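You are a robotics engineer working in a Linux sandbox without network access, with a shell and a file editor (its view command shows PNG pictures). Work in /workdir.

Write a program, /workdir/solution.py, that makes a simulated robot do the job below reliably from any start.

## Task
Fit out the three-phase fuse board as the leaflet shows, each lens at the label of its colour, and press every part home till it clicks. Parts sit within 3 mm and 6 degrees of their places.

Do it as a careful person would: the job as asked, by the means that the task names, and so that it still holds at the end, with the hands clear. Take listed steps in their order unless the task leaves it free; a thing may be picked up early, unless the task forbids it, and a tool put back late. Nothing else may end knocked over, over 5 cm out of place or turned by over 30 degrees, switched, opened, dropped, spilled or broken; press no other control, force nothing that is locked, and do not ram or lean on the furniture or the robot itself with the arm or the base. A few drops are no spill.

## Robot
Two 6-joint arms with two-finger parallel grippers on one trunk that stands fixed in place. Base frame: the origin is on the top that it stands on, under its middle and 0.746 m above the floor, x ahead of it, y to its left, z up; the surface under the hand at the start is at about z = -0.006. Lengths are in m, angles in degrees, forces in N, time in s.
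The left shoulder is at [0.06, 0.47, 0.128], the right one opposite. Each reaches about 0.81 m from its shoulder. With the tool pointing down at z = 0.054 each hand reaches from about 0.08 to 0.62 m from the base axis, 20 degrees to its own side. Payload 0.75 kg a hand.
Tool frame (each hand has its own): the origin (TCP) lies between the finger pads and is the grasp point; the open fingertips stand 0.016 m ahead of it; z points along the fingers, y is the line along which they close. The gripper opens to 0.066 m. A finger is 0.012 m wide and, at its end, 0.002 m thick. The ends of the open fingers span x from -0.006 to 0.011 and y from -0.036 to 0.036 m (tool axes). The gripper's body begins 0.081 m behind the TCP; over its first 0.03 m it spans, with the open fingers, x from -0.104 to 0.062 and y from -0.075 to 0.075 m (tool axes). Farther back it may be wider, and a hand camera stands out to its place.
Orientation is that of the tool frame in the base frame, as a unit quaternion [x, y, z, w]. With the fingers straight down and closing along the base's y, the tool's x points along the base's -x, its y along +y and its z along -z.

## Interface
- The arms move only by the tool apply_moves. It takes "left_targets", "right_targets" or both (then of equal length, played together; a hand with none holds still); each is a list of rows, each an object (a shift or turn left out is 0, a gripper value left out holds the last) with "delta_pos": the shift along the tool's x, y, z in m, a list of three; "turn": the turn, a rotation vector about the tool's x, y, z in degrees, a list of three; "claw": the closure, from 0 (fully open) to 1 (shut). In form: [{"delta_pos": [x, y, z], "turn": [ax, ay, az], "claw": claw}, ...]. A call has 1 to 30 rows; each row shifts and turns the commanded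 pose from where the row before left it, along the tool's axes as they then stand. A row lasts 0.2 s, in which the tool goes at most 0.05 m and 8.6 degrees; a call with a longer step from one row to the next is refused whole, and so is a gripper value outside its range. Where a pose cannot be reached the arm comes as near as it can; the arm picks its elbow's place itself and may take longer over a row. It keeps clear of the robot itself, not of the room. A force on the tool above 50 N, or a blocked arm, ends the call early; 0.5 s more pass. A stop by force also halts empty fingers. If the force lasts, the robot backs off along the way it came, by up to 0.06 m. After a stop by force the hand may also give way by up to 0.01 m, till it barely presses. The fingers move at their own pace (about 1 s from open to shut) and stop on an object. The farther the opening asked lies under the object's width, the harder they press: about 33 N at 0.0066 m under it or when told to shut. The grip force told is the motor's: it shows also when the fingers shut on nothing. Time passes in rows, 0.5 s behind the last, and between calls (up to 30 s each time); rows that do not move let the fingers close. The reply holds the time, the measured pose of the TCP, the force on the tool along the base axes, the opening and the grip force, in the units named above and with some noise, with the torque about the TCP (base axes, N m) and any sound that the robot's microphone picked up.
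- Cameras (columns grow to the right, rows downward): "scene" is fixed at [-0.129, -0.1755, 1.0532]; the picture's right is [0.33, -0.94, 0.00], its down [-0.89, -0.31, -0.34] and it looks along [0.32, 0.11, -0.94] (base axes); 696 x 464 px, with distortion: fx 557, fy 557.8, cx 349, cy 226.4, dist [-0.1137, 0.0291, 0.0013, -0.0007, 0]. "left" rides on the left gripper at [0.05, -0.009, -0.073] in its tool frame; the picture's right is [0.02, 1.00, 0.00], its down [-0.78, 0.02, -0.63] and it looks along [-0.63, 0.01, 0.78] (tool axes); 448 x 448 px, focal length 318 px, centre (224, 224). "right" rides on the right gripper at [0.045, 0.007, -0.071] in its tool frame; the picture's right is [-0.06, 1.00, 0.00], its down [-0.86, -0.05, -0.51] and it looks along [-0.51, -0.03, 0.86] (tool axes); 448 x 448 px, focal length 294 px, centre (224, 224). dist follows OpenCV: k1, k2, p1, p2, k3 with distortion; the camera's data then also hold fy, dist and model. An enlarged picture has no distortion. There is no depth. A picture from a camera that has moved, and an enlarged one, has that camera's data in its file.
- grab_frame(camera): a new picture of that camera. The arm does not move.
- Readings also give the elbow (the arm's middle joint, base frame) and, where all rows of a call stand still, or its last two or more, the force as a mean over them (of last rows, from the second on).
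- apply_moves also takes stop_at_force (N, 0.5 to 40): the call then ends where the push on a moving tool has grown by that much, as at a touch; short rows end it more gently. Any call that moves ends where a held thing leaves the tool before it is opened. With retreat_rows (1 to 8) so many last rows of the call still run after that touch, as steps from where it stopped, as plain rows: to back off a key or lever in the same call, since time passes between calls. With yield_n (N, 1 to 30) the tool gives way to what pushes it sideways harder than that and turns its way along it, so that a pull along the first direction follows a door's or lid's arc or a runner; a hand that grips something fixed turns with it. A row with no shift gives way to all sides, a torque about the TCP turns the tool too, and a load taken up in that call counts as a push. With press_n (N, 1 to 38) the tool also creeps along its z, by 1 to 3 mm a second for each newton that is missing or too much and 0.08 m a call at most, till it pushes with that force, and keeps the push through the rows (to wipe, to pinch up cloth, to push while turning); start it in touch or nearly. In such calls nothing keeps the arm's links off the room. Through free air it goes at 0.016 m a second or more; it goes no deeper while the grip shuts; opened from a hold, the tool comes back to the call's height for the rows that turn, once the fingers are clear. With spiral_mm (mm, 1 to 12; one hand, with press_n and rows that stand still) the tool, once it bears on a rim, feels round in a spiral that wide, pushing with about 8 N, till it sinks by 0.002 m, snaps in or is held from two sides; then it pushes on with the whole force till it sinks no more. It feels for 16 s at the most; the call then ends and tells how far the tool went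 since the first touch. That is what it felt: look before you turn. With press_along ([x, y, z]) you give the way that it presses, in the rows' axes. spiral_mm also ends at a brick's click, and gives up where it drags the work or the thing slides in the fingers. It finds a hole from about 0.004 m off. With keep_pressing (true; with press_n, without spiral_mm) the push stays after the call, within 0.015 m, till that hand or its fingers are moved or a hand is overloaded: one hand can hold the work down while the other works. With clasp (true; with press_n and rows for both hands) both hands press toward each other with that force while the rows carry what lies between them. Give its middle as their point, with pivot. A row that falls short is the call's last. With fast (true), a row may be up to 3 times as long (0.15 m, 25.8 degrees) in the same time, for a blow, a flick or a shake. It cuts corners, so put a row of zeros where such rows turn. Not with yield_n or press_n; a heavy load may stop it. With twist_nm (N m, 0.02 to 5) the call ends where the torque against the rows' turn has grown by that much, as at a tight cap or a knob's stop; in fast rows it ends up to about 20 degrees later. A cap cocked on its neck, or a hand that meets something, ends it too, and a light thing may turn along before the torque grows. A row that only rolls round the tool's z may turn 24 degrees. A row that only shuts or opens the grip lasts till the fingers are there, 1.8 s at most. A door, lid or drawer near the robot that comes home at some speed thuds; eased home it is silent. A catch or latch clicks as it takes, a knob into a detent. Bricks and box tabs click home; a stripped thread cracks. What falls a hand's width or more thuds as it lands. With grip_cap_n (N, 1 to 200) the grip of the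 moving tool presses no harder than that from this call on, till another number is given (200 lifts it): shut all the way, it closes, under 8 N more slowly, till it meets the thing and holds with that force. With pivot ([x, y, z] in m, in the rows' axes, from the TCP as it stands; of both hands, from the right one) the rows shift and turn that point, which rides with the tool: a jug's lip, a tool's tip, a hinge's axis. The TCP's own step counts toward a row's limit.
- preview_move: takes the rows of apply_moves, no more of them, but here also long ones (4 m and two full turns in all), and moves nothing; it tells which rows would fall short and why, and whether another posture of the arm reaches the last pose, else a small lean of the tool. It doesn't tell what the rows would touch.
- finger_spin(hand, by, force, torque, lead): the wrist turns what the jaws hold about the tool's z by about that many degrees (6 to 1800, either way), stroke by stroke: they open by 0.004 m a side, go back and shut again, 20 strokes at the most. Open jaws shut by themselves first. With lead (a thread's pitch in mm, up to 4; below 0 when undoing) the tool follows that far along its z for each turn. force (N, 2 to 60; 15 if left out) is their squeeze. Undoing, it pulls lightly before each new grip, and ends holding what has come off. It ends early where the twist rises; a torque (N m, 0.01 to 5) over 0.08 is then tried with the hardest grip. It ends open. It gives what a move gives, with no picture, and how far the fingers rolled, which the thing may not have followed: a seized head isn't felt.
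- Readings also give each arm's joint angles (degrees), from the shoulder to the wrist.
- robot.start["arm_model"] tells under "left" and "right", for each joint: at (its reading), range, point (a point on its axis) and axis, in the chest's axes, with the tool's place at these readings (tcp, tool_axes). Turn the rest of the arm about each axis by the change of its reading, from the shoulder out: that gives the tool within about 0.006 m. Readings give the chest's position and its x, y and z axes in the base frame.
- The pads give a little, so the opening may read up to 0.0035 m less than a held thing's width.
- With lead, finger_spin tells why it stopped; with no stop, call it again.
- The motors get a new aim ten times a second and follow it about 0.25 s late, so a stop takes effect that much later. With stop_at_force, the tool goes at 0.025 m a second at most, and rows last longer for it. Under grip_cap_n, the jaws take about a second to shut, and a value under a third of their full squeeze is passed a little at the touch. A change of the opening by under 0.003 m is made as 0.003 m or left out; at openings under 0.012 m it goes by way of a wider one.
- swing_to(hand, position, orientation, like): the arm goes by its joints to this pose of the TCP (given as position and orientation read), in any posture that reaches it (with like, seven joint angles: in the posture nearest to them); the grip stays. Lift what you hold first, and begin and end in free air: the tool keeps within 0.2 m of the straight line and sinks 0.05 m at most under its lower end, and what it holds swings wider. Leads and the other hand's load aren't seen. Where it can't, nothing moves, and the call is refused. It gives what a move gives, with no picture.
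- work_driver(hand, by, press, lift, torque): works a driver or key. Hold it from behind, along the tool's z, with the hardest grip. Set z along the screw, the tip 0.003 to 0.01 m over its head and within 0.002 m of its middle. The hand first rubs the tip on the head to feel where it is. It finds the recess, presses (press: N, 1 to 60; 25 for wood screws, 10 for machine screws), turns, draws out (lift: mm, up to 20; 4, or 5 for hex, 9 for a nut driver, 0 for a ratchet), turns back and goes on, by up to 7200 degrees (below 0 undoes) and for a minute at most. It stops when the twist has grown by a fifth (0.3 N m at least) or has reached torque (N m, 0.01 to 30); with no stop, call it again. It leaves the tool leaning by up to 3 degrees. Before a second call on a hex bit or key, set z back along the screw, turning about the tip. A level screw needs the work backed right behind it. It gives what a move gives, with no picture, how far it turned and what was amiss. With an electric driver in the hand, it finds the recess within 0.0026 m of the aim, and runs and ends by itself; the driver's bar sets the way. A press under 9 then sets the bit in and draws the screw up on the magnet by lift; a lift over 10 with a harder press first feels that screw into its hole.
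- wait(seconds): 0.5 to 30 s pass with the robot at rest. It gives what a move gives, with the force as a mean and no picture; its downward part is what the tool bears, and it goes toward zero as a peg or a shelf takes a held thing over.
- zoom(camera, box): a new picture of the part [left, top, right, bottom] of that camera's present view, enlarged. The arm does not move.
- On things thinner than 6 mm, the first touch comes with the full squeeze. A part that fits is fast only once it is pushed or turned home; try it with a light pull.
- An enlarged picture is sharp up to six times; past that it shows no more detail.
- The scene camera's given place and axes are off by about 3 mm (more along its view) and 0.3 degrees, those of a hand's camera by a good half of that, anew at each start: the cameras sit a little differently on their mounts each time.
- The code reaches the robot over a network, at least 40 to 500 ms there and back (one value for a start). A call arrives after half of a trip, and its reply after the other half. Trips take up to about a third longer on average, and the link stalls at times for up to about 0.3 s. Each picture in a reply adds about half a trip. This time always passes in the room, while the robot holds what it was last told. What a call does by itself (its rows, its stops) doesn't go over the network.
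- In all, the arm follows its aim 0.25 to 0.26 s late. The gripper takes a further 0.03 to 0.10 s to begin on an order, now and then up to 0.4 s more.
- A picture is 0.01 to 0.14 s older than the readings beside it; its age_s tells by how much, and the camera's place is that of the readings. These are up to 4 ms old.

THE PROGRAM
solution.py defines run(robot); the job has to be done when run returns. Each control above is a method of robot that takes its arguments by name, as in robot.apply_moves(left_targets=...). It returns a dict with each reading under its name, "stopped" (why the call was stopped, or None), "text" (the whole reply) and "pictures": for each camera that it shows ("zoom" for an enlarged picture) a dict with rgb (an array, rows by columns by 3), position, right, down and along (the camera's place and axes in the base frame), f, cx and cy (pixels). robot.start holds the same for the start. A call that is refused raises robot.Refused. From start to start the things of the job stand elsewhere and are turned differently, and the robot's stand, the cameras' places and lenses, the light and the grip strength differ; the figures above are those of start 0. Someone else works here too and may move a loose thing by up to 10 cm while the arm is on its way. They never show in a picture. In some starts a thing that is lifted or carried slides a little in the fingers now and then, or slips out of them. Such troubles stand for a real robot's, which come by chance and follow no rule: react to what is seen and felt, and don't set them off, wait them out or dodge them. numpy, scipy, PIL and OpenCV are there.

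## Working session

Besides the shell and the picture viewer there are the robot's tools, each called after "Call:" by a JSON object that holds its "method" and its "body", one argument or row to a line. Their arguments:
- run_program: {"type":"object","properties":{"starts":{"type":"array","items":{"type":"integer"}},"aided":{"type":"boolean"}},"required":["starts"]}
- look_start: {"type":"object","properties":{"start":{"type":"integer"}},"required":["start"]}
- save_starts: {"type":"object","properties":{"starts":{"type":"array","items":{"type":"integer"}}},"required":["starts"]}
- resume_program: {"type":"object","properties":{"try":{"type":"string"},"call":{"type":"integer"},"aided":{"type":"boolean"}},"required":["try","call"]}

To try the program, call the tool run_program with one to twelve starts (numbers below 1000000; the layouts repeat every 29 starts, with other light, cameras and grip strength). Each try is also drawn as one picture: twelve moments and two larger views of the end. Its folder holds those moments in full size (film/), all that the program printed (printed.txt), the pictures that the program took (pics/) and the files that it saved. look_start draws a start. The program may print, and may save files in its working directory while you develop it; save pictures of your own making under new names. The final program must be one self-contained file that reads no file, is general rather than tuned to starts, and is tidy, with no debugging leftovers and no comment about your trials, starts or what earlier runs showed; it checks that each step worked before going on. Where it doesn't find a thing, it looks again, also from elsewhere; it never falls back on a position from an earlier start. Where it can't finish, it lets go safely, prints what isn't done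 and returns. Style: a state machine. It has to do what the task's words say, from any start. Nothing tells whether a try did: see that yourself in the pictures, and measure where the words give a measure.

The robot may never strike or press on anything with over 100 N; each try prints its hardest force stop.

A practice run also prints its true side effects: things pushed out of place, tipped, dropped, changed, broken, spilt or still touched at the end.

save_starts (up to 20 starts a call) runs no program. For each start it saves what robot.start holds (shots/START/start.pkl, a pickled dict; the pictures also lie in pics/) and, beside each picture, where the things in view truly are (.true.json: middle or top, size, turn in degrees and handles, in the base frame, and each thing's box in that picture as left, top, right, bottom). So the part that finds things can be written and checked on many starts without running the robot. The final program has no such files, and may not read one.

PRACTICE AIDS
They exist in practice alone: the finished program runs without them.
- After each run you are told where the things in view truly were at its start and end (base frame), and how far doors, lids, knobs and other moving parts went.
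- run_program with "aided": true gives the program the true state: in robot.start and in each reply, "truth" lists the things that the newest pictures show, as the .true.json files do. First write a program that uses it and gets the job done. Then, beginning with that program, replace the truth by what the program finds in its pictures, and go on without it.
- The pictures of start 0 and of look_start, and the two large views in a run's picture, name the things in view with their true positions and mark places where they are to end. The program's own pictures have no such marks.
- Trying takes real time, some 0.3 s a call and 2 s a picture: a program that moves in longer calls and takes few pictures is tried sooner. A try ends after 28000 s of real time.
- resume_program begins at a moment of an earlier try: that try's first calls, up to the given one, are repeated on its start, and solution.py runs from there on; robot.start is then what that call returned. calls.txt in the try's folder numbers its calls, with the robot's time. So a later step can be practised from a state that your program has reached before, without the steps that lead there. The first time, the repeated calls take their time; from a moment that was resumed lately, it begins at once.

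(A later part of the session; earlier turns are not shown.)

Call:
{"method": "run_program", "body": {
  "starts": [117,118,119,120,121,122,123,124,125,126,127,128],
  "aided": false
}}

```text
start 117: the program ran to its end; ended at 756 s after 548 calls; force stops 0; side effects: none; picture: runs/029_start117/film.png
truly, at the start (base frame, m): porcelain fuse base middle [0.416, 0.356, 0.024], turned 4.0 degrees; porcelain fuse base middle [0.373, 0.272, 0.02], turned 82.0 degrees; porcelain fuse base middle [0.434, 0.195, 0.022], turned 113.0 degrees; panel lamp body middle [0.445, -0.176, 0.028], turned -52.0 degrees; panel lamp body middle [0.476, -0.23, 0.028], turned 78.0 degrees; panel lamp body middle [0.441, -0.297, 0.028], turned 20.0 degrees; porcelain fuse carrier middle [0.3, 0.39, 0.02], turned 54.0 degrees; porcelain fuse carrier middle [0.176, 0.33, 0.013], turned 134.0 degrees; porcelain fuse carrier middle [0.288, 0.185, 0.02], turned -55.0 degrees; lamp lens middle [0.292, -0.266, 0.018], turned -65.0 degrees; lamp lens middle [0.3, -0.169, 0.018], turned -170.0 degrees; lamp lens middle [0.231, -0.286, 0.018], turned -168.0 degrees; three-phase fuse board middle [0.341, 0.032, 0.027], turned -89.0 degrees; fuse board kit board middle [0.341, 0.032, 0.012], turned -89.0 degrees; fuse board leaflet middle [0.598, 0.035, 0.136], turned -89.0 degrees; yellow link plug middle [0.196, 0.542, -0.002], turned 95.0 degrees
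truly, at the end (base frame, m): porcelain fuse base middle [0.314, -0.041, 0.057], turned -89.0 degrees; porcelain fuse base middle [0.312, 0.103, 0.057], turned -89.0 degrees; porcelain fuse base middle [0.313, 0.031, 0.057], turned 91.0 degrees; panel lamp body middle [0.393, 0.032, 0.048], turned 71.0 degrees; panel lamp body middle [0.394, -0.04, 0.048], turned -86.0 degrees; panel lamp body middle [0.392, 0.104, 0.048], turned 83.0 degrees; porcelain fuse carrier middle [0.313, 0.031, 0.08], turned 91.0 degrees; porcelain fuse carrier middle [0.314, -0.041, 0.08], turned -89.0 degrees; porcelain fuse carrier middle [0.312, 0.103, 0.08], turned -89.0 degrees; lamp lens middle [0.392, 0.104, 0.071], turned -19.0 degrees; lamp lens middle [0.393, 0.032, 0.071], turned 86.0 degrees; lamp lens middle [0.394, -0.04, 0.071], turned -167.0 degrees; yellow link plug middle [0.267, -0.519, -0.002], turned 122.0 degrees; yellow link plug middle [0.196, 0.542, -0.002], turned 95.0 degrees; yellow link plug middle [0.274, -0.549, -0.002], turned 131.0 degrees; yellow link lead middle [0.329, -0.486, -0.005]
All twelve parts have clicked home.

start 118: the program ran to its end; ended at 676 s after 463 calls; force stops 0; side effects: none; picture: runs/029_start118/film.png
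truly, at the start (base frame, m): porcelain fuse base middle [0.459, 0.248, 0.02], turned -60.0 degrees; porcelain fuse base middle [0.203, -0.031, 0.026], turned 179.0 degrees; porcelain fuse base middle [0.368, 0.154, 0.025], turned 78.0 degrees; panel lamp body middle [0.399, -0.245, 0.032], turned 148.0 degrees; panel lamp body middle [0.42, -0.42, 0.032], turned -166.0 degrees; panel lamp body middle [0.396, -0.331, 0.032], turned 65.0 degrees; porcelain fuse carrier middle [0.323, 0.262, 0.025], turned 24.0 degrees; porcelain fuse carrier middle [0.246, 0.25, 0.025], turned 164.0 degrees; porcelain fuse carrier middle [0.277, 0.124, 0.031], turned -15.0 degrees; lamp lens middle [0.298, -0.245, 0.022], turned -157.0 degrees; lamp lens middle [0.174, -0.379, 0.022], turned -6.0 degrees; lamp lens middle [0.262, -0.279, 0.022], turned -52.0 degrees; three-phase fuse board middle [0.321, -0.06, 0.031], turned -94.0 degrees; fuse board kit board middle [0.321, -0.06, 0.017], turned -94.0 degrees; fuse board leaflet middle [0.572, -0.113, 0.124], turned -91.0 degrees; yellow link plug middle [0.258, 0.425, 0.004], turned 110.0 degrees
truly, at the end (base frame, m): porcelain fuse base middle [0.294, -0.058, 0.059], turned -93.0 degrees; porcelain fuse base middle [0.29, -0.125, 0.059], turned 86.0 degrees; porcelain fuse base middle [0.299, 0.009, 0.059], turned 86.0 degrees; panel lamp body middle [0.373, 0.004, 0.05], turned -171.0 degrees; panel lamp body middle [0.364, -0.13, 0.05], turned -170.0 degrees; panel lamp body middle [0.369, -0.063, 0.05], turned 61.0 degrees; porcelain fuse carrier middle [0.29, -0.125, 0.08], turned 86.0 degrees; porcelain fuse carrier middle [0.294, -0.058, 0.08], turned 87.0 degrees; porcelain fuse carrier middle [0.299, 0.009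, 0.08], turned -94.0 degrees; lamp lens middle [0.369, -0.063, 0.072], turned -55.0 degrees; lamp lens middle [0.364, -0.13, 0.072], turned 64.0 degrees; yellow link plug middle [0.258, 0.425, 0.004], turned 110.0 degrees; yellow link lead middle [0.326, 0.466, 0.001]; yellow link plug middle [0.197, -0.582, 0.004], turned 29.0 degrees; yellow link lead middle [0.201, -0.641, 0.003]
All twelve parts have clicked home.

start 119: the program ran to its end; ended at 728 s after 519 calls; force stops 0; side effects: none; picture: runs/029_start119/film.png
truly, at the start (base frame, m): porcelain fuse base middle [0.483, 0.468, 0.008], turned -131.0 degrees; porcelain fuse base middle [0.197, 0.346, 0.012], turned -123.0 degrees; porcelain fuse base middle [0.429, 0.251, 0.017], turned 110.0 degrees; panel lamp body middle [0.419, -0.111, 0.025], turned 69.0 degrees; panel lamp body middle [0.427, -0.19, 0.024], turned 7.0 degrees; panel lamp body middle [0.465, -0.279, 0.013], turned -111.0 degrees; porcelain fuse carrier middle [0.312, 0.373, 0.017], turned 14.0 degrees; porcelain fuse carrier middle [0.208, 0.422, 0.017], turned -20.0 degrees; porcelain fuse carrier middle [0.308, 0.262, 0.017], turned -55.0 degrees; lamp lens middle [0.23, -0.135, 0.014], turned 66.0 degrees; lamp lens middle [0.276, -0.253, 0.014], turned 5.0 degrees; lamp lens middle [0.316, -0.105, 0.014], turned 178.0 degrees; three-phase fuse board middle [0.336, 0.096, 0.023], turned -89.0 degrees; fuse board kit board middle [0.336, 0.096, 0.009], turned -89.0 degrees; fuse board leaflet middle [0.602, 0.157, 0.117], turned -85.0 degrees; yellow link plug middle [0.252, 0.607, -0.004], turned 116.0 degrees
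truly, at the end (base frame, m): porcelain fuse base middle [0.309, 0.095, 0.051], turned -89.0 degrees; porcelain fuse base middle [0.31, 0.027, 0.051], turned -89.0 degrees; porcelain fuse base middle [0.308, 0.163, 0.051], turned -89.0 degrees; panel lamp body middle [0.384, 0.096, 0.043], turned 123.0 degrees; panel lamp body middle [0.386, 0.028, 0.043], turned 52.0 degrees; panel lamp body middle [0.383, 0.164, 0.043], turned -112.0 degrees; porcelain fuse carrier middle [0.31, 0.027, 0.073], turned 91.0 degrees; porcelain fuse carrier middle [0.308, 0.095, 0.074], turned 91.0 degrees; porcelain fuse carrier middle [0.308, 0.163, 0.073], turned 91.0 degrees; lamp lens middle [0.383, 0.164, 0.065], turned 112.0 degrees; lamp lens middle [0.384, 0.096, 0.065], turned -116.0 degrees; lamp lens middle [0.386, 0.028, 0.065], turned -137.0 degrees; yellow link plug middle [0.245, -0.48, -0.004], turned 99.0 degrees; yellow link plug middle [0.234, -0.446, -0.004], turned 93.0 degrees; yellow link lead middle [0.308, -0.44, -0.005]; yellow link plug middle [0.252, 0.607, -0.004], turned 116.0 degrees
press: the right arm was stopped on its way
All twelve parts have clicked home.

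start 120: the program ran to its end; ended at 868 s after 611 calls; force stops 0; side effects: none; picture: runs/029_start120/film.png
truly, at the start (base frame, m): porcelain fuse base middle [0.222, 0.338, 0.009], turned 104.0 degrees; porcelain fuse base middle [0.373, 0.251, 0.023], turned 148.0 degrees; porcelain fuse base middle [0.393, 0.14, 0.023], turned 164.0 degrees; panel lamp body middle [0.437, -0.197, 0.027], turned 14.0 degrees; panel lamp body middle [0.483, -0.271, 0.027], turned -147.0 degrees; panel lamp body middle [0.387, -0.327, 0.027], turned -60.0 degrees; porcelain fuse carrier middle [0.233, 0.274, 0.02], turned 135.0 degrees; porcelain fuse carrier middle [0.49, 0.247, 0.015], turned -69.0 degrees; porcelain fuse carrier middle [0.289, 0.136, 0.026], turned 6.0 degrees; lamp lens middle [0.261, -0.504, 0.005], turned 30.0 degrees; lamp lens middle [0.329, -0.231, 0.017], turned 91.0 degrees; three-phase fuse board middle [0.354, -0.049, 0.026], turned -88.0 degrees; fuse board kit board middle [0.354, -0.049, 0.012], turned -88.0 degrees; fuse board leaflet middle [0.615, -0.044, 0.13], turned -87.0 degrees
truly, at the end (base frame, m): porcelain fuse base middle [0.329, -0.12, 0.055], turned -88.0 degrees; porcelain fuse base middle [0.323, 0.019, 0.055], turned 92.0 degrees; porcelain fuse base middle [0.326, -0.051, 0.055], turned -87.0 degrees; panel lamp body middle [0.403, -0.048, 0.046], turned 167.0 degrees; panel lamp body middle [0.406, -0.117, 0.046], turned 171.0 degrees; panel lamp body middle [0.401, 0.022, 0.046], turned 139.0 degrees; porcelain fuse carrier middle [0.329, -0.12, 0.077], turned 92.0 degrees; porcelain fuse carrier middle [0.326, -0.051, 0.078], turned 93.0 degrees; porcelain fuse carrier middle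 [0.323, 0.019, 0.077], turned -88.0 degrees; lamp lens middle [0.401, 0.022, 0.068], turned 109.0 degrees; lamp lens middle [0.403, -0.048, 0.068], turned -114.0 degrees; lamp lens middle [0.406, -0.117, 0.068], turned 93.0 degrees; yellow link plug middle [0.222, 0.453, -0.002], turned 101.0 degrees; yellow link plug middle [0.203, 0.46, -0.002], turned 124.0 degrees; yellow link lead middle [0.279, 0.493, -0.005]; yellow link plug middle [0.292, -0.571, -0.002], turned 132.0 degrees
All twelve parts have clicked home.

start 121: the program ran to its end; ended at 660 s after 488 calls; force stops 0; side effects: none; picture: runs/029_start121/film.png
truly, at the start (base frame, m): porcelain fuse base middle [0.287, 0.297, 0.026], turned -82.0 degrees; porcelain fuse base middle [0.176, 0.24, 0.026], turned 150.0 degrees; porcelain fuse base middle [0.356, 0.132, 0.028], turned -120.0 degrees; panel lamp body middle [0.444, -0.213, 0.033], turned 141.0 degrees; panel lamp body middle [0.499, -0.365, 0.032], turned 112.0 degrees; panel lamp body middle [0.367, -0.377, 0.032], turned -106.0 degrees; porcelain fuse carrier middle [0.255, 0.211, 0.025], turned 75.0 degrees; porcelain fuse carrier middle [0.377, 0.348, 0.013], turned 97.0 degrees; porcelain fuse carrier middle [0.256, 0.113, 0.031], turned -165.0 degrees; lamp lens middle [0.312, -0.265, 0.022], turned 127.0 degrees; lamp lens middle [0.276, -0.35, 0.022], turned 148.0 degrees; three-phase fuse board middle [0.336, -0.062, 0.031], turned -81.0 degrees; fuse board kit board middle [0.336, -0.062, 0.017], turned -81.0 degrees; fuse board leaflet middle [0.588, -0.053, 0.14], turned -80.0 degrees; yellow link lead middle [0.252, 0.469, 0.001]
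truly, at the end (base frame, m): porcelain fuse base middle [0.321, -0.134, 0.06], turned -81.0 degrees; porcelain fuse base middle [0.309, -0.065, 0.06], turned 100.0 degrees; porcelain fuse base middle [0.298, 0.003, 0.06], turned -80.0 degrees; panel lamp body middle [0.374, 0.016, 0.051], turned 180.0 degrees; panel lamp body middle [0.386, -0.053, 0.051], turned 124.0 degrees; panel lamp body middle [0.397, -0.121, 0.051], turned 23.0 degrees; porcelain fuse carrier middle [0.309, -0.066, 0.083], turned -80.0 degrees; porcelain fuse carrier middle [0.321, -0.134, 0.082], turned 99.0 degrees; porcelain fuse carrier middle [0.298, 0.003, 0.082], turned -80.0 degrees; lamp lens middle [0.374, 0.016, 0.073], turned 15.0 degrees; lamp lens middle [0.386, -0.053, 0.073], turned 50.0 degrees; lamp lens middle [0.397, -0.121, 0.073], turned 40.0 degrees; yellow link lead middle [0.252, 0.469, 0.001]; yellow link plug middle [0.364, -0.559, 0.003], turned 108.0 degrees; yellow link plug middle [0.294, -0.656, 0.003], turned 89.0 degrees; yellow link lead middle [0.395, -0.609, 0.0]
All twelve parts have clicked home.

start 122: the program ran to its end; ended at 883 s after 625 calls; force stops 0; side effects: none; picture: runs/029_start122/film.png
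truly, at the start (base frame, m): porcelain fuse base middle [0.366, 0.222, 0.021], turned -10.0 degrees; porcelain fuse base middle [0.392, 0.108, 0.028], turned -93.0 degrees; porcelain fuse base middle [0.442, 0.035, 0.025], turned 31.0 degrees; panel lamp body middle [0.439, -0.324, 0.032], turned -35.0 degrees; panel lamp body middle [0.409, -0.524, 0.021], turned -62.0 degrees; panel lamp body middle [0.167, -0.209, 0.021], turned 34.0 degrees; porcelain fuse carrier middle [0.492, 0.17, 0.019], turned 67.0 degrees; porcelain fuse carrier middle [0.273, 0.251, 0.013], turned 84.0 degrees; porcelain fuse carrier middle [0.339, 0.052, 0.025], turned 140.0 degrees; lamp lens middle [0.21, -0.377, 0.023], turned -99.0 degrees; lamp lens middle [0.286, -0.308, 0.023], turned 45.0 degrees; lamp lens middle [0.249, -0.459, 0.023], turned 43.0 degrees; three-phase fuse board middle [0.326, -0.141, 0.032], turned -93.0 degrees; fuse board kit board middle [0.326, -0.141, 0.017], turned -93.0 degrees; fuse board leaflet middle [0.589, -0.151, 0.138], turned -93.0 degrees; yellow link lead middle [0.271, 0.338, 0.001]
truly, at the end (base frame, m): porcelain fuse base middle [0.303, -0.07, 0.06], turned -93.0 degrees; porcelain fuse base middle [0.295, -0.209, 0.06], turned 87.0 degrees; porcelain fuse base middle [0.299, -0.139, 0.06], turned -93.0 degrees; panel lamp body middle [0.38, -0.075, 0.052], turned -65.0 degrees; panel lamp body middle [0.376, -0.144, 0.052], turned -119.0 degrees; porcelain fuse carrier middle [0.299, -0.139, 0.083], turned 87.0 degrees; porcelain fuse carrier middle [0.303, -0.07, 0.083], turned -93.0 degrees; porcelain fuse carrier middle [0.295, -0.209, 0.083], turned 87.0 degrees; lamp lens middle [0.38, -0.075, 0.074], turned 17.0 degrees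; lamp lens middle [0.376, -0.144, 0.074], turned 42.0 degrees; yellow link plug middle [0.289, 0.416, 0.004], turned 15.0 degrees; yellow link plug middle [0.183, 0.388, 0.004], turned 51.0 degrees; yellow link lead middle [0.271, 0.338, 0.001]; yellow link lead middle [0.199, -0.648, 0.001]; three-phase fuse board middle [0.326, -0.141, 0.032], turned -93.0 degrees; fuse board kit board middle [0.326, -0.141, 0.017], turned -93.0 degrees
insert: the fuse carrier does not enter its seat
route: the fuse carrier cannot be made out in the fingers
route: the fuse carrier cannot be made out in the fingers
route: the fuse carrier cannot be made out in the fingers
All twelve parts have clicked home.

start 123: the program ran to its end; ended at 655 s after 495 calls; force stops 0; side effects: none; picture: runs/029_start123/film.png
truly, at the start (base frame, m): porcelain fuse base middle [0.165, 0.16, 0.012], turned 5.0 degrees; porcelain fuse base middle [0.461, 0.209, 0.019], turned 69.0 degrees; porcelain fuse base middle [0.408, 0.02, 0.024], turned 86.0 degrees; panel lamp body middle [0.446, -0.231, 0.03], turned -105.0 degrees; panel lamp body middle [0.202, -0.327, 0.03], turned -50.0 degrees; panel lamp body middle [0.305, -0.374, 0.03], turned -108.0 degrees; porcelain fuse carrier middle [0.239, 0.223, 0.024], turned 2.0 degrees; porcelain fuse carrier middle [0.361, 0.252, 0.018], turned 115.0 degrees; porcelain fuse carrier middle [0.27, 0.052, 0.029], turned 85.0 degrees; lamp lens middle [0.213, -0.415, 0.021], turned -82.0 degrees; lamp lens middle [0.308, -0.291, 0.021], turned -98.0 degrees; lamp lens middle [0.214, -0.48, 0.021], turned 99.0 degrees; three-phase fuse board middle [0.32, -0.128, 0.03], turned -89.0 degrees; fuse board kit board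 middle [0.32, -0.128, 0.016], turned -89.0 degrees; fuse board leaflet middle [0.58, -0.111, 0.14], turned -90.0 degrees; yellow link lead middle [0.286, -0.617, 0.0]
truly, at the end (base frame, m): porcelain fuse base middle [0.294, -0.128, 0.058], turned 91.0 degrees; porcelain fuse base middle [0.292, -0.061, 0.058], turned 91.0 degrees; porcelain fuse base middle [0.295, -0.196, 0.058], turned -89.0 degrees; panel lamp body middle [0.368, -0.059, 0.049], turned 17.0 degrees; panel lamp body middle [0.37, -0.195, 0.049], turned -48.0 degrees; panel lamp body middle [0.369, -0.127, 0.049], turned 103.0 degrees; porcelain fuse carrier middle [0.293, -0.128, 0.08], turned -89.0 degrees; porcelain fuse carrier middle [0.295, -0.196, 0.079], turned 91.0 degrees; porcelain fuse carrier middle [0.293, -0.061, 0.08], turned 91.0 degrees; lamp lens middle [0.368, -0.059, 0.071], turned -79.0 degrees; lamp lens middle [0.369, -0.127, 0.071], turned -156.0 degrees; lamp lens middle [0.37, -0.195, 0.071], turned 86.0 degrees; yellow link plug middle [0.239, 0.421, 0.003], turned 60.0 degrees; yellow link plug middle [0.191, 0.39, 0.003], turned 66.0 degrees; yellow link lead middle [0.276, 0.36, 0.0]; yellow link lead middle [0.286, -0.617, 0.0]
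All twelve parts have clicked home.

start 124: the program ran to its end; ended at 785 s after 537 calls; force stops 0; side effects: none; picture: runs/029_start124/film.png
truly, at the start (base frame, m): porcelain fuse base middle [0.429, 0.358, 0.009], turned 169.0 degrees; porcelain fuse base middle [0.251, 0.357, 0.009], turned 74.0 degrees; porcelain fuse base middle [0.392, 0.15, 0.021], turned 149.0 degrees; panel lamp body middle [0.447, -0.198, 0.025], turned 40.0 degrees; panel lamp body middle [0.357, -0.418, 0.014], turned -59.0 degrees; panel lamp body middle [0.449, -0.362, 0.025], turned 75.0 degrees; porcelain fuse carrier middle [0.191, 0.266, 0.007], turned -2.0 degrees; porcelain fuse carrier middle [0.177, -0.044, 0.008], turned -133.0 degrees; porcelain fuse carrier middle [0.298, 0.125, 0.018], turned -79.0 degrees; lamp lens middle [0.219, -0.296, 0.016], turned 115.0 degrees; lamp lens middle [0.319, -0.234, 0.016], turned 163.0 degrees; lamp lens middle [0.22, -0.4, 0.016], turned 109.0 degrees; three-phase fuse board middle [0.338, -0.039, 0.025], turned -91.0 degrees; fuse board kit board middle [0.338, -0.039, 0.01], turned -91.0 degrees; fuse board leaflet middle [0.605, -0.067, 0.12], turned -93.0 degrees; yellow link lead middle [0.286, 0.471, -0.006]
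truly, at the end (base frame, m): porcelain fuse base middle [0.311, -0.04, 0.053], turned 90.0 degrees; porcelain fuse base middle [0.31, -0.109, 0.053], turned 89.0 degrees; porcelain fuse base middle [0.311, 0.03, 0.053], turned 90.0 degrees; panel lamp body middle [0.388, 0.029, 0.045], turned -35.0 degrees; panel lamp body middle [0.387, -0.11, 0.045], turned -60.0 degrees; panel lamp body middle [0.388, -0.04, 0.045], turned 152.0 degrees; porcelain fuse carrier middle [0.31, -0.109, 0.076], turned 89.0 degrees; porcelain fuse carrier middle [0.311, -0.04, 0.076], turned 90.0 degrees; porcelain fuse carrier middle [0.311, 0.03, 0.076], turned -90.0 degrees; lamp lens middle [0.388, 0.029, 0.067], turned -95.0 degrees; lamp lens middle [0.388, -0.04, 0.067], turned 100.0 degrees; lamp lens middle [0.387, -0.11, 0.067], turned 108.0 degrees; yellow link plug middle [0.241, 0.493, -0.003], turned 32.0 degrees; yellow link lead middle [0.286, 0.471, -0.006]; yellow link lead middle [0.253, -0.534, -0.006]; yellow link plug middle [0.186, -0.535, -0.003], turned 117.0 degrees
All twelve parts have clicked home.

start 125: the program ran to its end; ended at 786 s after 552 calls; force stops 0; side effects: none; picture: runs/029_start125/film.png
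truly, at the start (base frame, m): porcelain fuse base middle [0.345, 0.479, 0.027], turned 111.0 degrees; porcelain fuse base middle [0.458, 0.426, 0.026], turned 28.0 degrees; porcelain fuse base middle [0.417, 0.301, 0.029], turned -147.0 degrees; panel lamp body middle [0.4, -0.072, 0.035], turned 98.0 degrees; panel lamp body middle [0.319, -0.199, 0.033], turned -92.0 degrees; panel lamp body middle [0.456, -0.23, 0.033], turned 73.0 degrees; porcelain fuse carrier middle [0.425, 0.513, 0.02], turned 12.0 degrees; porcelain fuse carrier middle [0.35, 0.356, 0.026], turned 155.0 degrees; porcelain fuse carrier middle [0.292, 0.307, 0.032], turned -90.0 degrees; lamp lens middle [0.198, -0.153, 0.012], turned 119.0 degrees; lamp lens middle [0.24, -0.226, 0.023], turned -71.0 degrees; lamp lens middle [0.307, -0.069, 0.023], turned 59.0 degrees; yellow link lead middle [0.341, -0.398, 0.002]; yellow link plug middle [0.275, -0.355, 0.004], turned 115.0 degrees; yellow link lead middle [0.256, 0.609, 0.002]; three-phase fuse board middle [0.349, 0.118, 0.033], turned -90.0 degrees
truly, at the end (base frame, m): porcelain fuse base middle [0.322, 0.187, 0.062], turned 90.0 degrees; porcelain fuse base middle [0.321, 0.117, 0.062], turned -90.0 degrees; porcelain fuse base middle [0.32, 0.047, 0.062], turned 89.0 degrees; panel lamp body middle [0.4, 0.187, 0.053], turned -22.0 degrees; panel lamp body middle [0.398, 0.046, 0.053], turned -123.0 degrees; panel lamp body middle [0.399, 0.117, 0.053], turned 74.0 degrees; porcelain fuse carrier middle [0.321, 0.187, 0.084], turned -90.0 degrees; porcelain fuse carrier middle [0.321, 0.117, 0.084], turned -90.0 degrees; porcelain fuse carrier middle [0.32, 0.047, 0.084], turned 89.0 degrees; lamp lens middle [0.4, 0.187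, 0.075], turned 142.0 degrees; lamp lens middle [0.399, 0.117, 0.075], turned -79.0 degrees; lamp lens middle [0.398, 0.046, 0.075], turned -27.0 degrees; yellow link plug middle [0.264, -0.456, 0.004], turned 100.0 degrees; yellow link plug middle [0.275, -0.355, 0.004], turned 115.0 degrees; yellow link lead middle [0.341, -0.398, 0.002]; yellow link lead middle [0.256, 0.609, 0.002]
All twelve parts have clicked home.

start 126: the program ran to its end; ended at 774 s after 497 calls; force stops 0; side effects: none; picture: runs/029_start126/film.png
truly, at the start (base frame, m): porcelain fuse base middle [0.392, 0.405, 0.028], turned 155.0 degrees; porcelain fuse base middle [0.473, 0.429, 0.02], turned 108.0 degrees; porcelain fuse base middle [0.387, 0.28, 0.028], turned -27.0 degrees; panel lamp body middle [0.422, -0.124, 0.032], turned 118.0 degrees; panel lamp body middle [0.354, -0.302, 0.02], turned 34.0 degrees; panel lamp body middle [0.392, -0.279, 0.032], turned -21.0 degrees; porcelain fuse carrier middle [0.269, 0.481, 0.017], turned 6.0 degrees; porcelain fuse carrier middle [0.257, 0.371, 0.025], turned -87.0 degrees; porcelain fuse carrier middle [0.266, 0.272, 0.031], turned -147.0 degrees; lamp lens middle [0.292, -0.094, 0.022], turned -85.0 degrees; lamp lens middle [0.293, -0.183, 0.022], turned 170.0 degrees; lamp lens middle [0.246, -0.279, 0.022], turned -120.0 degrees; three-phase fuse board middle [0.331, 0.084, 0.031], turned -88.0 degrees; fuse board kit board middle [0.331, 0.084, 0.016], turned -88.0 degrees; fuse board leaflet middle [0.605, 0.016, 0.13], turned -88.0 degrees; yellow link lead middle [0.241, 0.577, 0.001]
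truly, at the end (base frame, m): porcelain fuse base middle [0.303, 0.082, 0.06], turned 92.0 degrees; porcelain fuse base middle [0.301, 0.153, 0.06], turned 92.0 degrees; porcelain fuse base middle [0.306, 0.011, 0.06], turned -88.0 degrees; panel lamp body middle [0.382, 0.084, 0.051], turned 167.0 degrees; panel lamp body middle [0.38, 0.155, 0.051], turned 36.0 degrees; panel lamp body middle [0.384, 0.014, 0.051], turned 71.0 degrees; porcelain fuse carrier middle [0.301, 0.153, 0.083], turned 92.0 degrees; porcelain fuse carrier middle [0.305, 0.011, 0.083], turned 92.0 degrees; porcelain fuse carrier middle [0.303, 0.082, 0.083], turned -88.0 degrees; lamp lens middle [0.38, 0.155, 0.074], turned -7.0 degrees; lamp lens middle [0.382, 0.084, 0.074], turned 52.0 degrees; lamp lens middle [0.384, 0.014, 0.074], turned 91.0 degrees; yellow link plug middle [0.22, -0.42, 0.002], turned 140.0 degrees; yellow link plug middle [0.254, -0.405, 0.003], turned 60.0 degrees; yellow link lead middle [0.301, -0.408, 0.001]; yellow link lead middle [0.241, 0.577, 0.001]
All twelve parts have clicked home.

start 127: the program ran to its end; ended at 778 s after 492 calls; force stops 0; side effects: none; picture: runs/029_start127/film.png
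truly, at the start (base frame, m): porcelain fuse base middle [0.382, 0.264, 0.019], turned 140.0 degrees; porcelain fuse base middle [0.333, 0.17, 0.024], turned -91.0 degrees; porcelain fuse base middle [0.368, 0.076, 0.027], turned -120.0 degrees; panel lamp body middle [0.363, -0.262, 0.031], turned -9.0 degrees; panel lamp body middle [0.517, -0.356, 0.019], turned -156.0 degrees; panel lamp body middle [0.384, -0.416, 0.031], turned 57.0 degrees; porcelain fuse carrier middle [0.468, 0.204, 0.013], turned -176.0 degrees; porcelain fuse carrier middle [0.135, 0.198, 0.013], turned -180.0 degrees; porcelain fuse carrier middle [0.302, 0.043, 0.024], turned -94.0 degrees; lamp lens middle [0.279, -0.358, 0.021], turned 130.0 degrees; lamp lens middle [0.325, -0.492, 0.01], turned 81.0 degrees; lamp lens middle [0.32, -0.303, 0.021], turned 102.0 degrees; three-phase fuse board middle [0.352, -0.107, 0.03], turned -84.0 degrees; fuse board kit board middle [0.352, -0.107, 0.016], turned -84.0 degrees; fuse board leaflet middle [0.605, -0.086, 0.126], turned -88.0 degrees; yellow link lead middle [0.267, 0.356, 0.0]
truly, at the end (base frame, m): porcelain fuse base middle [0.319, -0.042, 0.058], turned 95.0 degrees; porcelain fuse base middle [0.332, -0.176, 0.058], turned -85.0 degrees; porcelain fuse base middle [0.325, -0.109, 0.058], turned -84.0 degrees; panel lamp body middle [0.393, -0.035, 0.049], turned -4.0 degrees; panel lamp body middle [0.4, -0.102, 0.049], turned 45.0 degrees; panel lamp body middle [0.406, -0.169, 0.049], turned 64.0 degrees; porcelain fuse carrier middle [0.325, -0.109, 0.079], turned -84.0 degrees; porcelain fuse carrier middle [0.331, -0.176, 0.079], turned -85.0 degrees; porcelain fuse carrier middle [0.319, -0.042, 0.08], turned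 95.0 degrees; lamp lens middle [0.393, -0.035, 0.071], turned 26.0 degrees; lamp lens middle [0.4, -0.102, 0.071], turned 28.0 degrees; lamp lens middle [0.406, -0.169, 0.071], turned 108.0 degrees; yellow link plug middle [0.243, 0.417, 0.003], turned 70.0 degrees; yellow link plug middle [0.175, 0.384, 0.003], turned 66.0 degrees; yellow link lead middle [0.267, 0.356, 0.0]; yellow link plug middle [0.237, -0.64, 0.003], turned 116.0 degrees
All twelve parts have clicked home.

start 128: the program ran to its end; ended at 697 s after 515 calls; force stops 0; side effects: none; picture: runs/029_start128/film.png
truly, at the start (base frame, m): porcelain fuse base middle [0.483, 0.24, 0.01], turned -125.0 degrees; porcelain fuse base middle [0.385, 0.148, 0.022], turned -99.0 degrees; porcelain fuse base middle [0.366, 0.078, 0.019], turned 101.0 degrees; panel lamp body middle [0.501, -0.323, 0.026], turned 42.0 degrees; panel lamp body middle [0.263, -0.222, 0.026], turned -153.0 degrees; panel lamp body middle [0.551, -0.405, 0.015], turned 56.0 degrees; porcelain fuse carrier middle [0.318, 0.211, 0.019], turned 6.0 degrees; porcelain fuse carrier middle [0.191, 0.156, 0.015], turned 115.0 degrees; porcelain fuse carrier middle [0.292, 0.039, 0.025], turned -168.0 degrees; lamp lens middle [0.326, -0.332, 0.016], turned 106.0 degrees; lamp lens middle [0.365, -0.539, 0.005], turned 49.0 degrees; lamp lens middle [0.322, -0.426, 0.016], turned 169.0 degrees; three-phase fuse board middle [0.369, -0.136, 0.025], turned -83.0 degrees; fuse board kit board middle [0.369, -0.136, 0.011], turned -83.0 degrees; yellow link plug middle [0.216, 0.335, -0.002], turned 109.0 degrees; fuse board leaflet middle [0.623, -0.101, 0.121], turned -83.0 degrees
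truly, at the end (base frame, m): porcelain fuse base middle [0.344, -0.136, 0.053], turned 97.0 degrees; porcelain fuse base middle [0.336, -0.069, 0.053], turned -83.0 degrees; porcelain fuse base middle [0.352, -0.203, 0.053], turned -83.0 degrees; panel lamp body middle [0.419, -0.127, 0.045], turned -161.0 degrees; panel lamp body middle [0.427, -0.195, 0.045], turned -146.0 degrees; panel lamp body middle [0.411, -0.06, 0.045], turned -178.0 degrees; porcelain fuse carrier middle [0.337, -0.069, 0.076], turned 97.0 degrees; porcelain fuse carrier middle [0.352, -0.203, 0.075], turned 97.0 degrees; porcelain fuse carrier middle [0.344, -0.136, 0.076], turned -83.0 degrees; lamp lens middle [0.411, -0.06, 0.066], turned 113.0 degrees; lamp lens middle [0.419, -0.127, 0.066], turned 56.0 degrees; lamp lens middle [0.427, -0.195, 0.066], turned -33.0 degrees; yellow link plug middle [0.182, 0.422, -0.002], turned 94.0 degrees; yellow link lead middle [0.271, 0.396, -0.005]; yellow link plug middle [0.216, 0.335, -0.002], turned 109.0 degrees; yellow link plug middle [0.29, -0.688, -0.002], turned 65.0 degrees
All twelve parts have clicked home.
```

```bash
cd /workdir && cmp solution.py final_v2.py && echo same && cat last.py && python3 last.py 029 && ls runs | tail -15 && ls runs/029_start118 runs/029_start118/film
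```

```text
same
"""montage of the last picture that each start of a run took: last.py 017"""
import sys,glob,os,cv2,numpy as np
ims=[]
for d in sorted(glob.glob(f'/workdir/runs/{sys.argv[1]}_start*'),key=lambda d:int(d.split('start')[1])):
    f=sorted(glob.glob(d+'/pics/*.png'),key=lambda f:int(os.path.basename(f).split('_')[0]))[-1]
    im=cv2.resize(cv2.imread(f),(336,336),interpolation=cv2.INTER_AREA); cv2.putText(im,d.split('start')[1],(4,20),0,0.7,(255,0,255),2); ims.append(im)
ims+=[ims[0]*0]*(-len(ims)%4)
cv2.imwrite('/workdir/tmp/m.png',np.vstack([np.hstack(ims[i:i+4]) for i in range(0,len(ims),4)]))
028_start114
028_start115
028_start116
029_start117
029_start118
029_start119
029_start120
029_start121
029_start122
029_start123
029_start124
029_start125
029_start126
029_start127
029_start128
runs/029_start118:
calls.txt
film
film.png
pics
printed.txt
solution.py

runs/029_start118/film:
00_0s.png
01_31s.png
02_64s.png
03_92s.png
04_117s.png
05_157s.png
06_208s.png
07_260s.png
08_335s.png
09_418s.png
10_549s.png
11_676s.png
```

View /workdir/tmp/m.png

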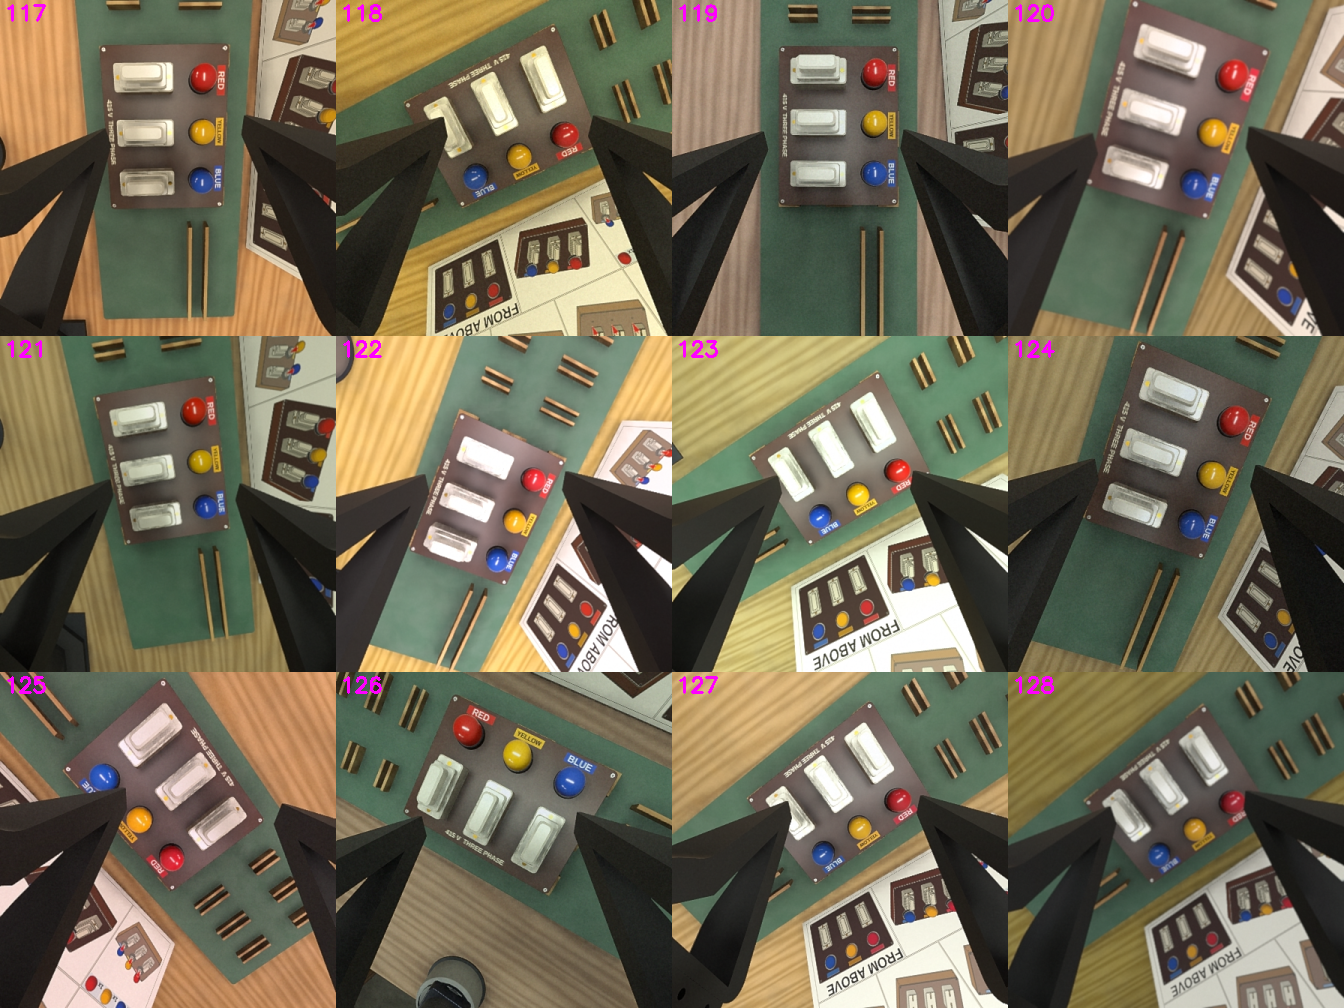

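```bash
cd /workdir && for d in runs/029_start*; do echo "== $d  calls $(wc -l < $d/calls.txt)"; cat $d/printed.txt; done; head -20 runs/029_start119/calls.txt; grep -il "thud\|left the tool\|leaves" runs/029_start*/calls.txt
```

```text
== runs/029_start117  calls 548
All twelve parts have clicked home.
== runs/029_start118  calls 463
All twelve parts have clicked home.
== runs/029_start119  calls 519
press: the right arm was stopped on its way
All twelve parts have clicked home.
== runs/029_start120  calls 611
All twelve parts have clicked home.
== runs/029_start121  calls 488
All twelve parts have clicked home.
== runs/029_start122  calls 625
insert: the fuse carrier does not enter its seat
route: the fuse carrier cannot be made out in the fingers
route: the fuse carrier cannot be made out in the fingers
route: the fuse carrier cannot be made out in the fingers
All twelve parts have clicked home.
== runs/029_start123  calls 495
All twelve parts have clicked home.
== runs/029_start124  calls 537
All twelve parts have clicked home.
== runs/029_start125  calls 552
All twelve parts have clicked home.
== runs/029_start126  calls 497
All twelve parts have clicked home.
== runs/029_start127  calls 492
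All twelve parts have clicked home.
== runs/029_start128  calls 515
All twelve parts have clicked home.
1 1.3 s swing_to
2 1.4 s grab_frame
3 4.0 s swing_to
4 4.1 s grab_frame
5 8.2 s apply_moves
6 8.3 s grab_frame
7 12.1 s apply_moves
8 12.2 s grab_frame
9 15.5 s apply_moves
10 15.6 s grab_frame
11 19.0 s apply_moves
12 19.1 s grab_frame
13 22.6 s apply_moves
14 27.3 s apply_moves
15 27.4 s grab_frame
16 30.7 s apply_moves
17 30.9 s grab_frame
18 34.0 s apply_moves
19 34.1 s grab_frame
20 37.0 s apply_moves
```

View /workdir/runs/029_start118/film.png

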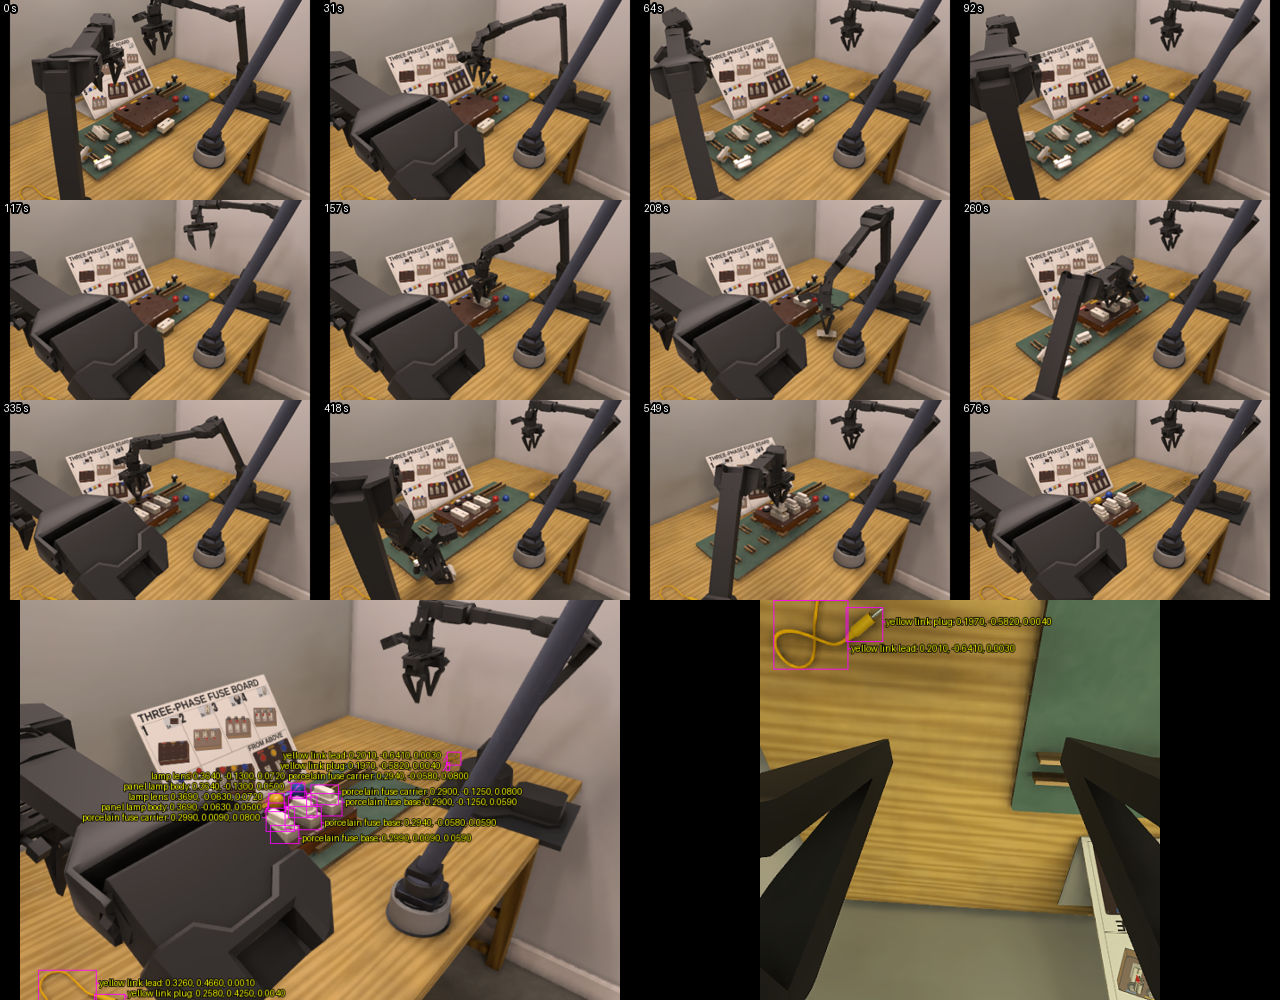

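View /workdir/runs/029_start122/film.png

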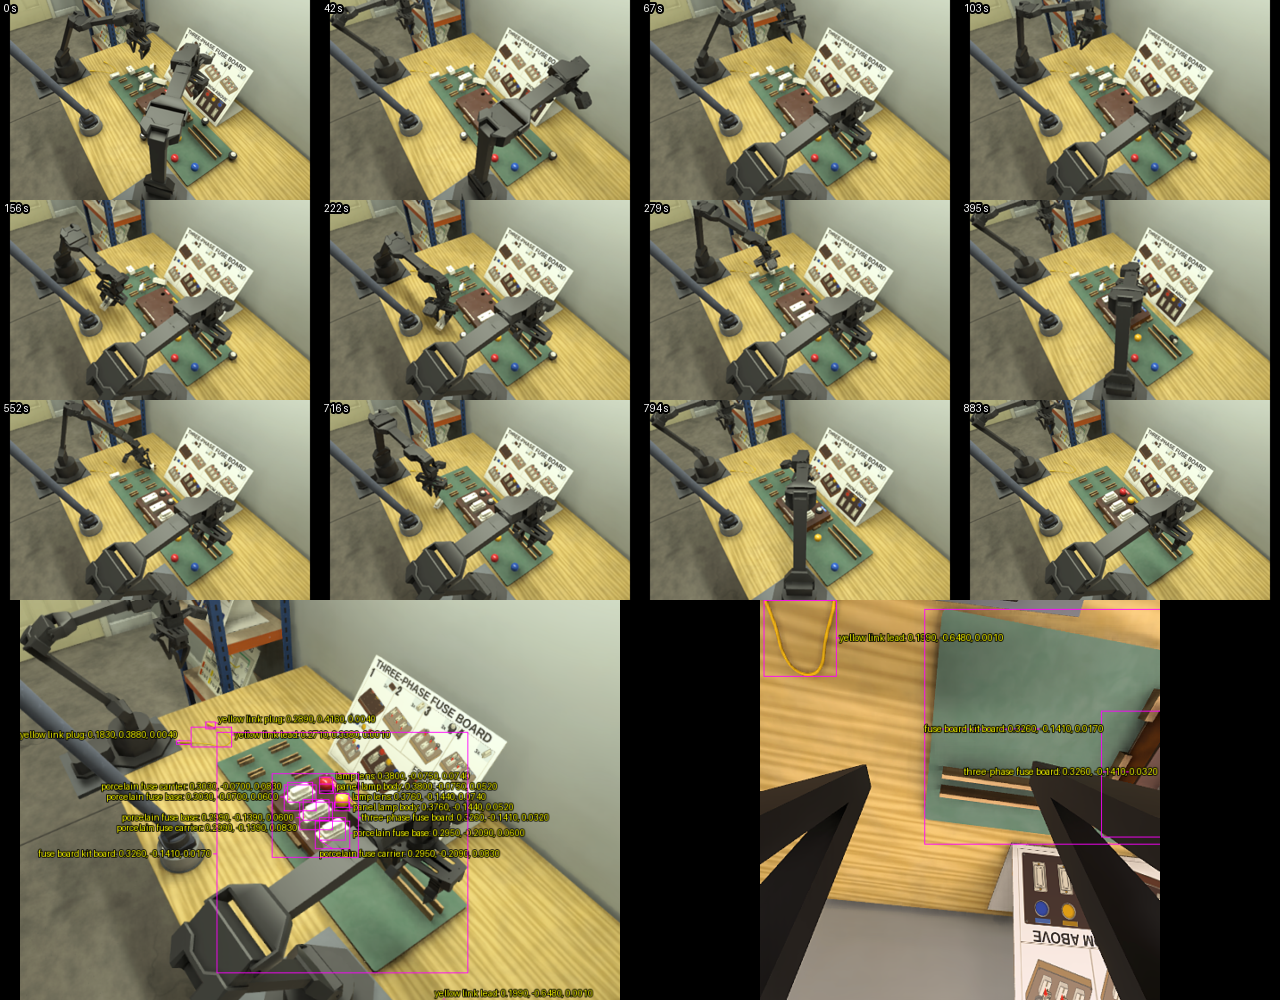

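View /workdir/runs/029_start119/film.png

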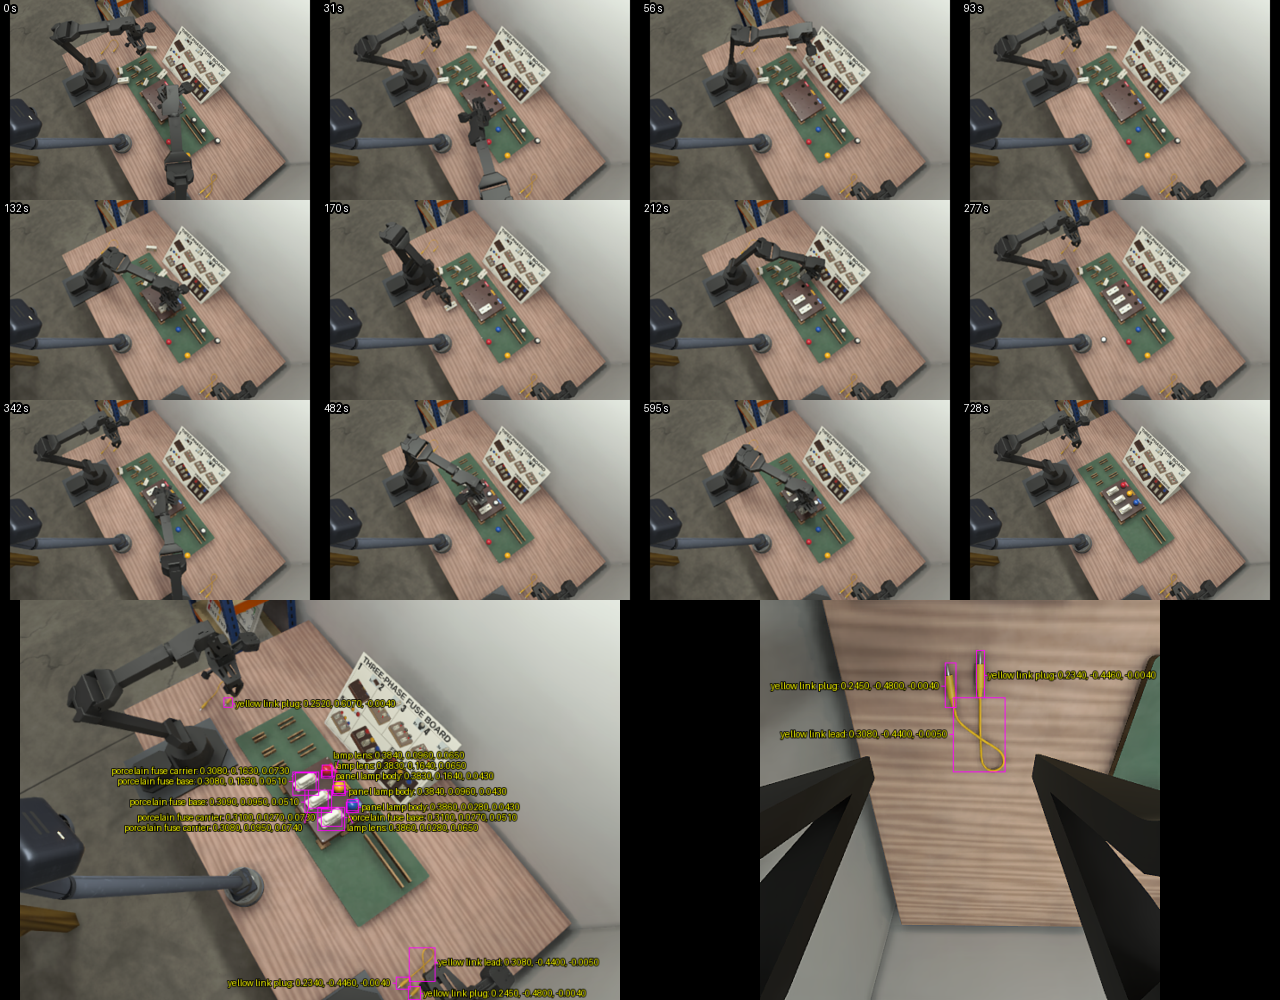

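```bash
cd /workdir && grep -n "stopped on its way" -B25 -A5 solution.py | head -120; grep -n "open(\|imwrite\|pickle\|truth\|#D\|start [0-9]" solution.py | head
```

```text
1462-        self.label_votes = np.zeros((3, 3))
1463-        self.mishaps = self.looks = self.picks = 0
1464-
1465-    def run(self):
1466-        state = self.locate
1467-        while state:
1468-            try:
1469-                state = state()
1470-            except (Mishap, self.robot.Refused, ValueError, IndexError, cv2.error) as trouble:
1471-                print(f"{state.__name__}: {trouble}")
1472-                self.mishaps += 1
1473-                state = self.recover if self.mishaps < 28 else self.abandon if self.mishaps < 31 else None
1474-        self.report()
1475-
1476-    # ------------------------------------------------------------ moving
1477-
1478-    def travel(self, arm, goal, opening=None, alone=True):
1479-        """Takes an arm over everything to these joint readings, after parking the other one."""
1480-        for other in self.arms:
1481-            if alone and other is not arm and np.abs(other.q - other.home).max() > 5:
1482-                self.travel(other, other.home, alone=False)
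1483-        carrying = self.holding and arm is self.arm
1484-        load = apply(inv(self.hold), self.routes.shape.hull) if carrying else NO_LOAD
1485-        terrain = Terrain(self.bench.table[2, 3], self.bench.things + self.bench.clutter(self.part if self.holding else None))
1486-        if not arm.glide(clear_path(arm, goal, terrain, load), opening=opening, rest=2):
1487:            raise Mishap(f"the {arm.side} arm was stopped on its way")
1488-        if not arm.aim_known:
1489-            arm.swing(goal)
1490-
1491-    def reach(self, arm, T, **options):
1492-        """Travels to a pose of the tool."""
```

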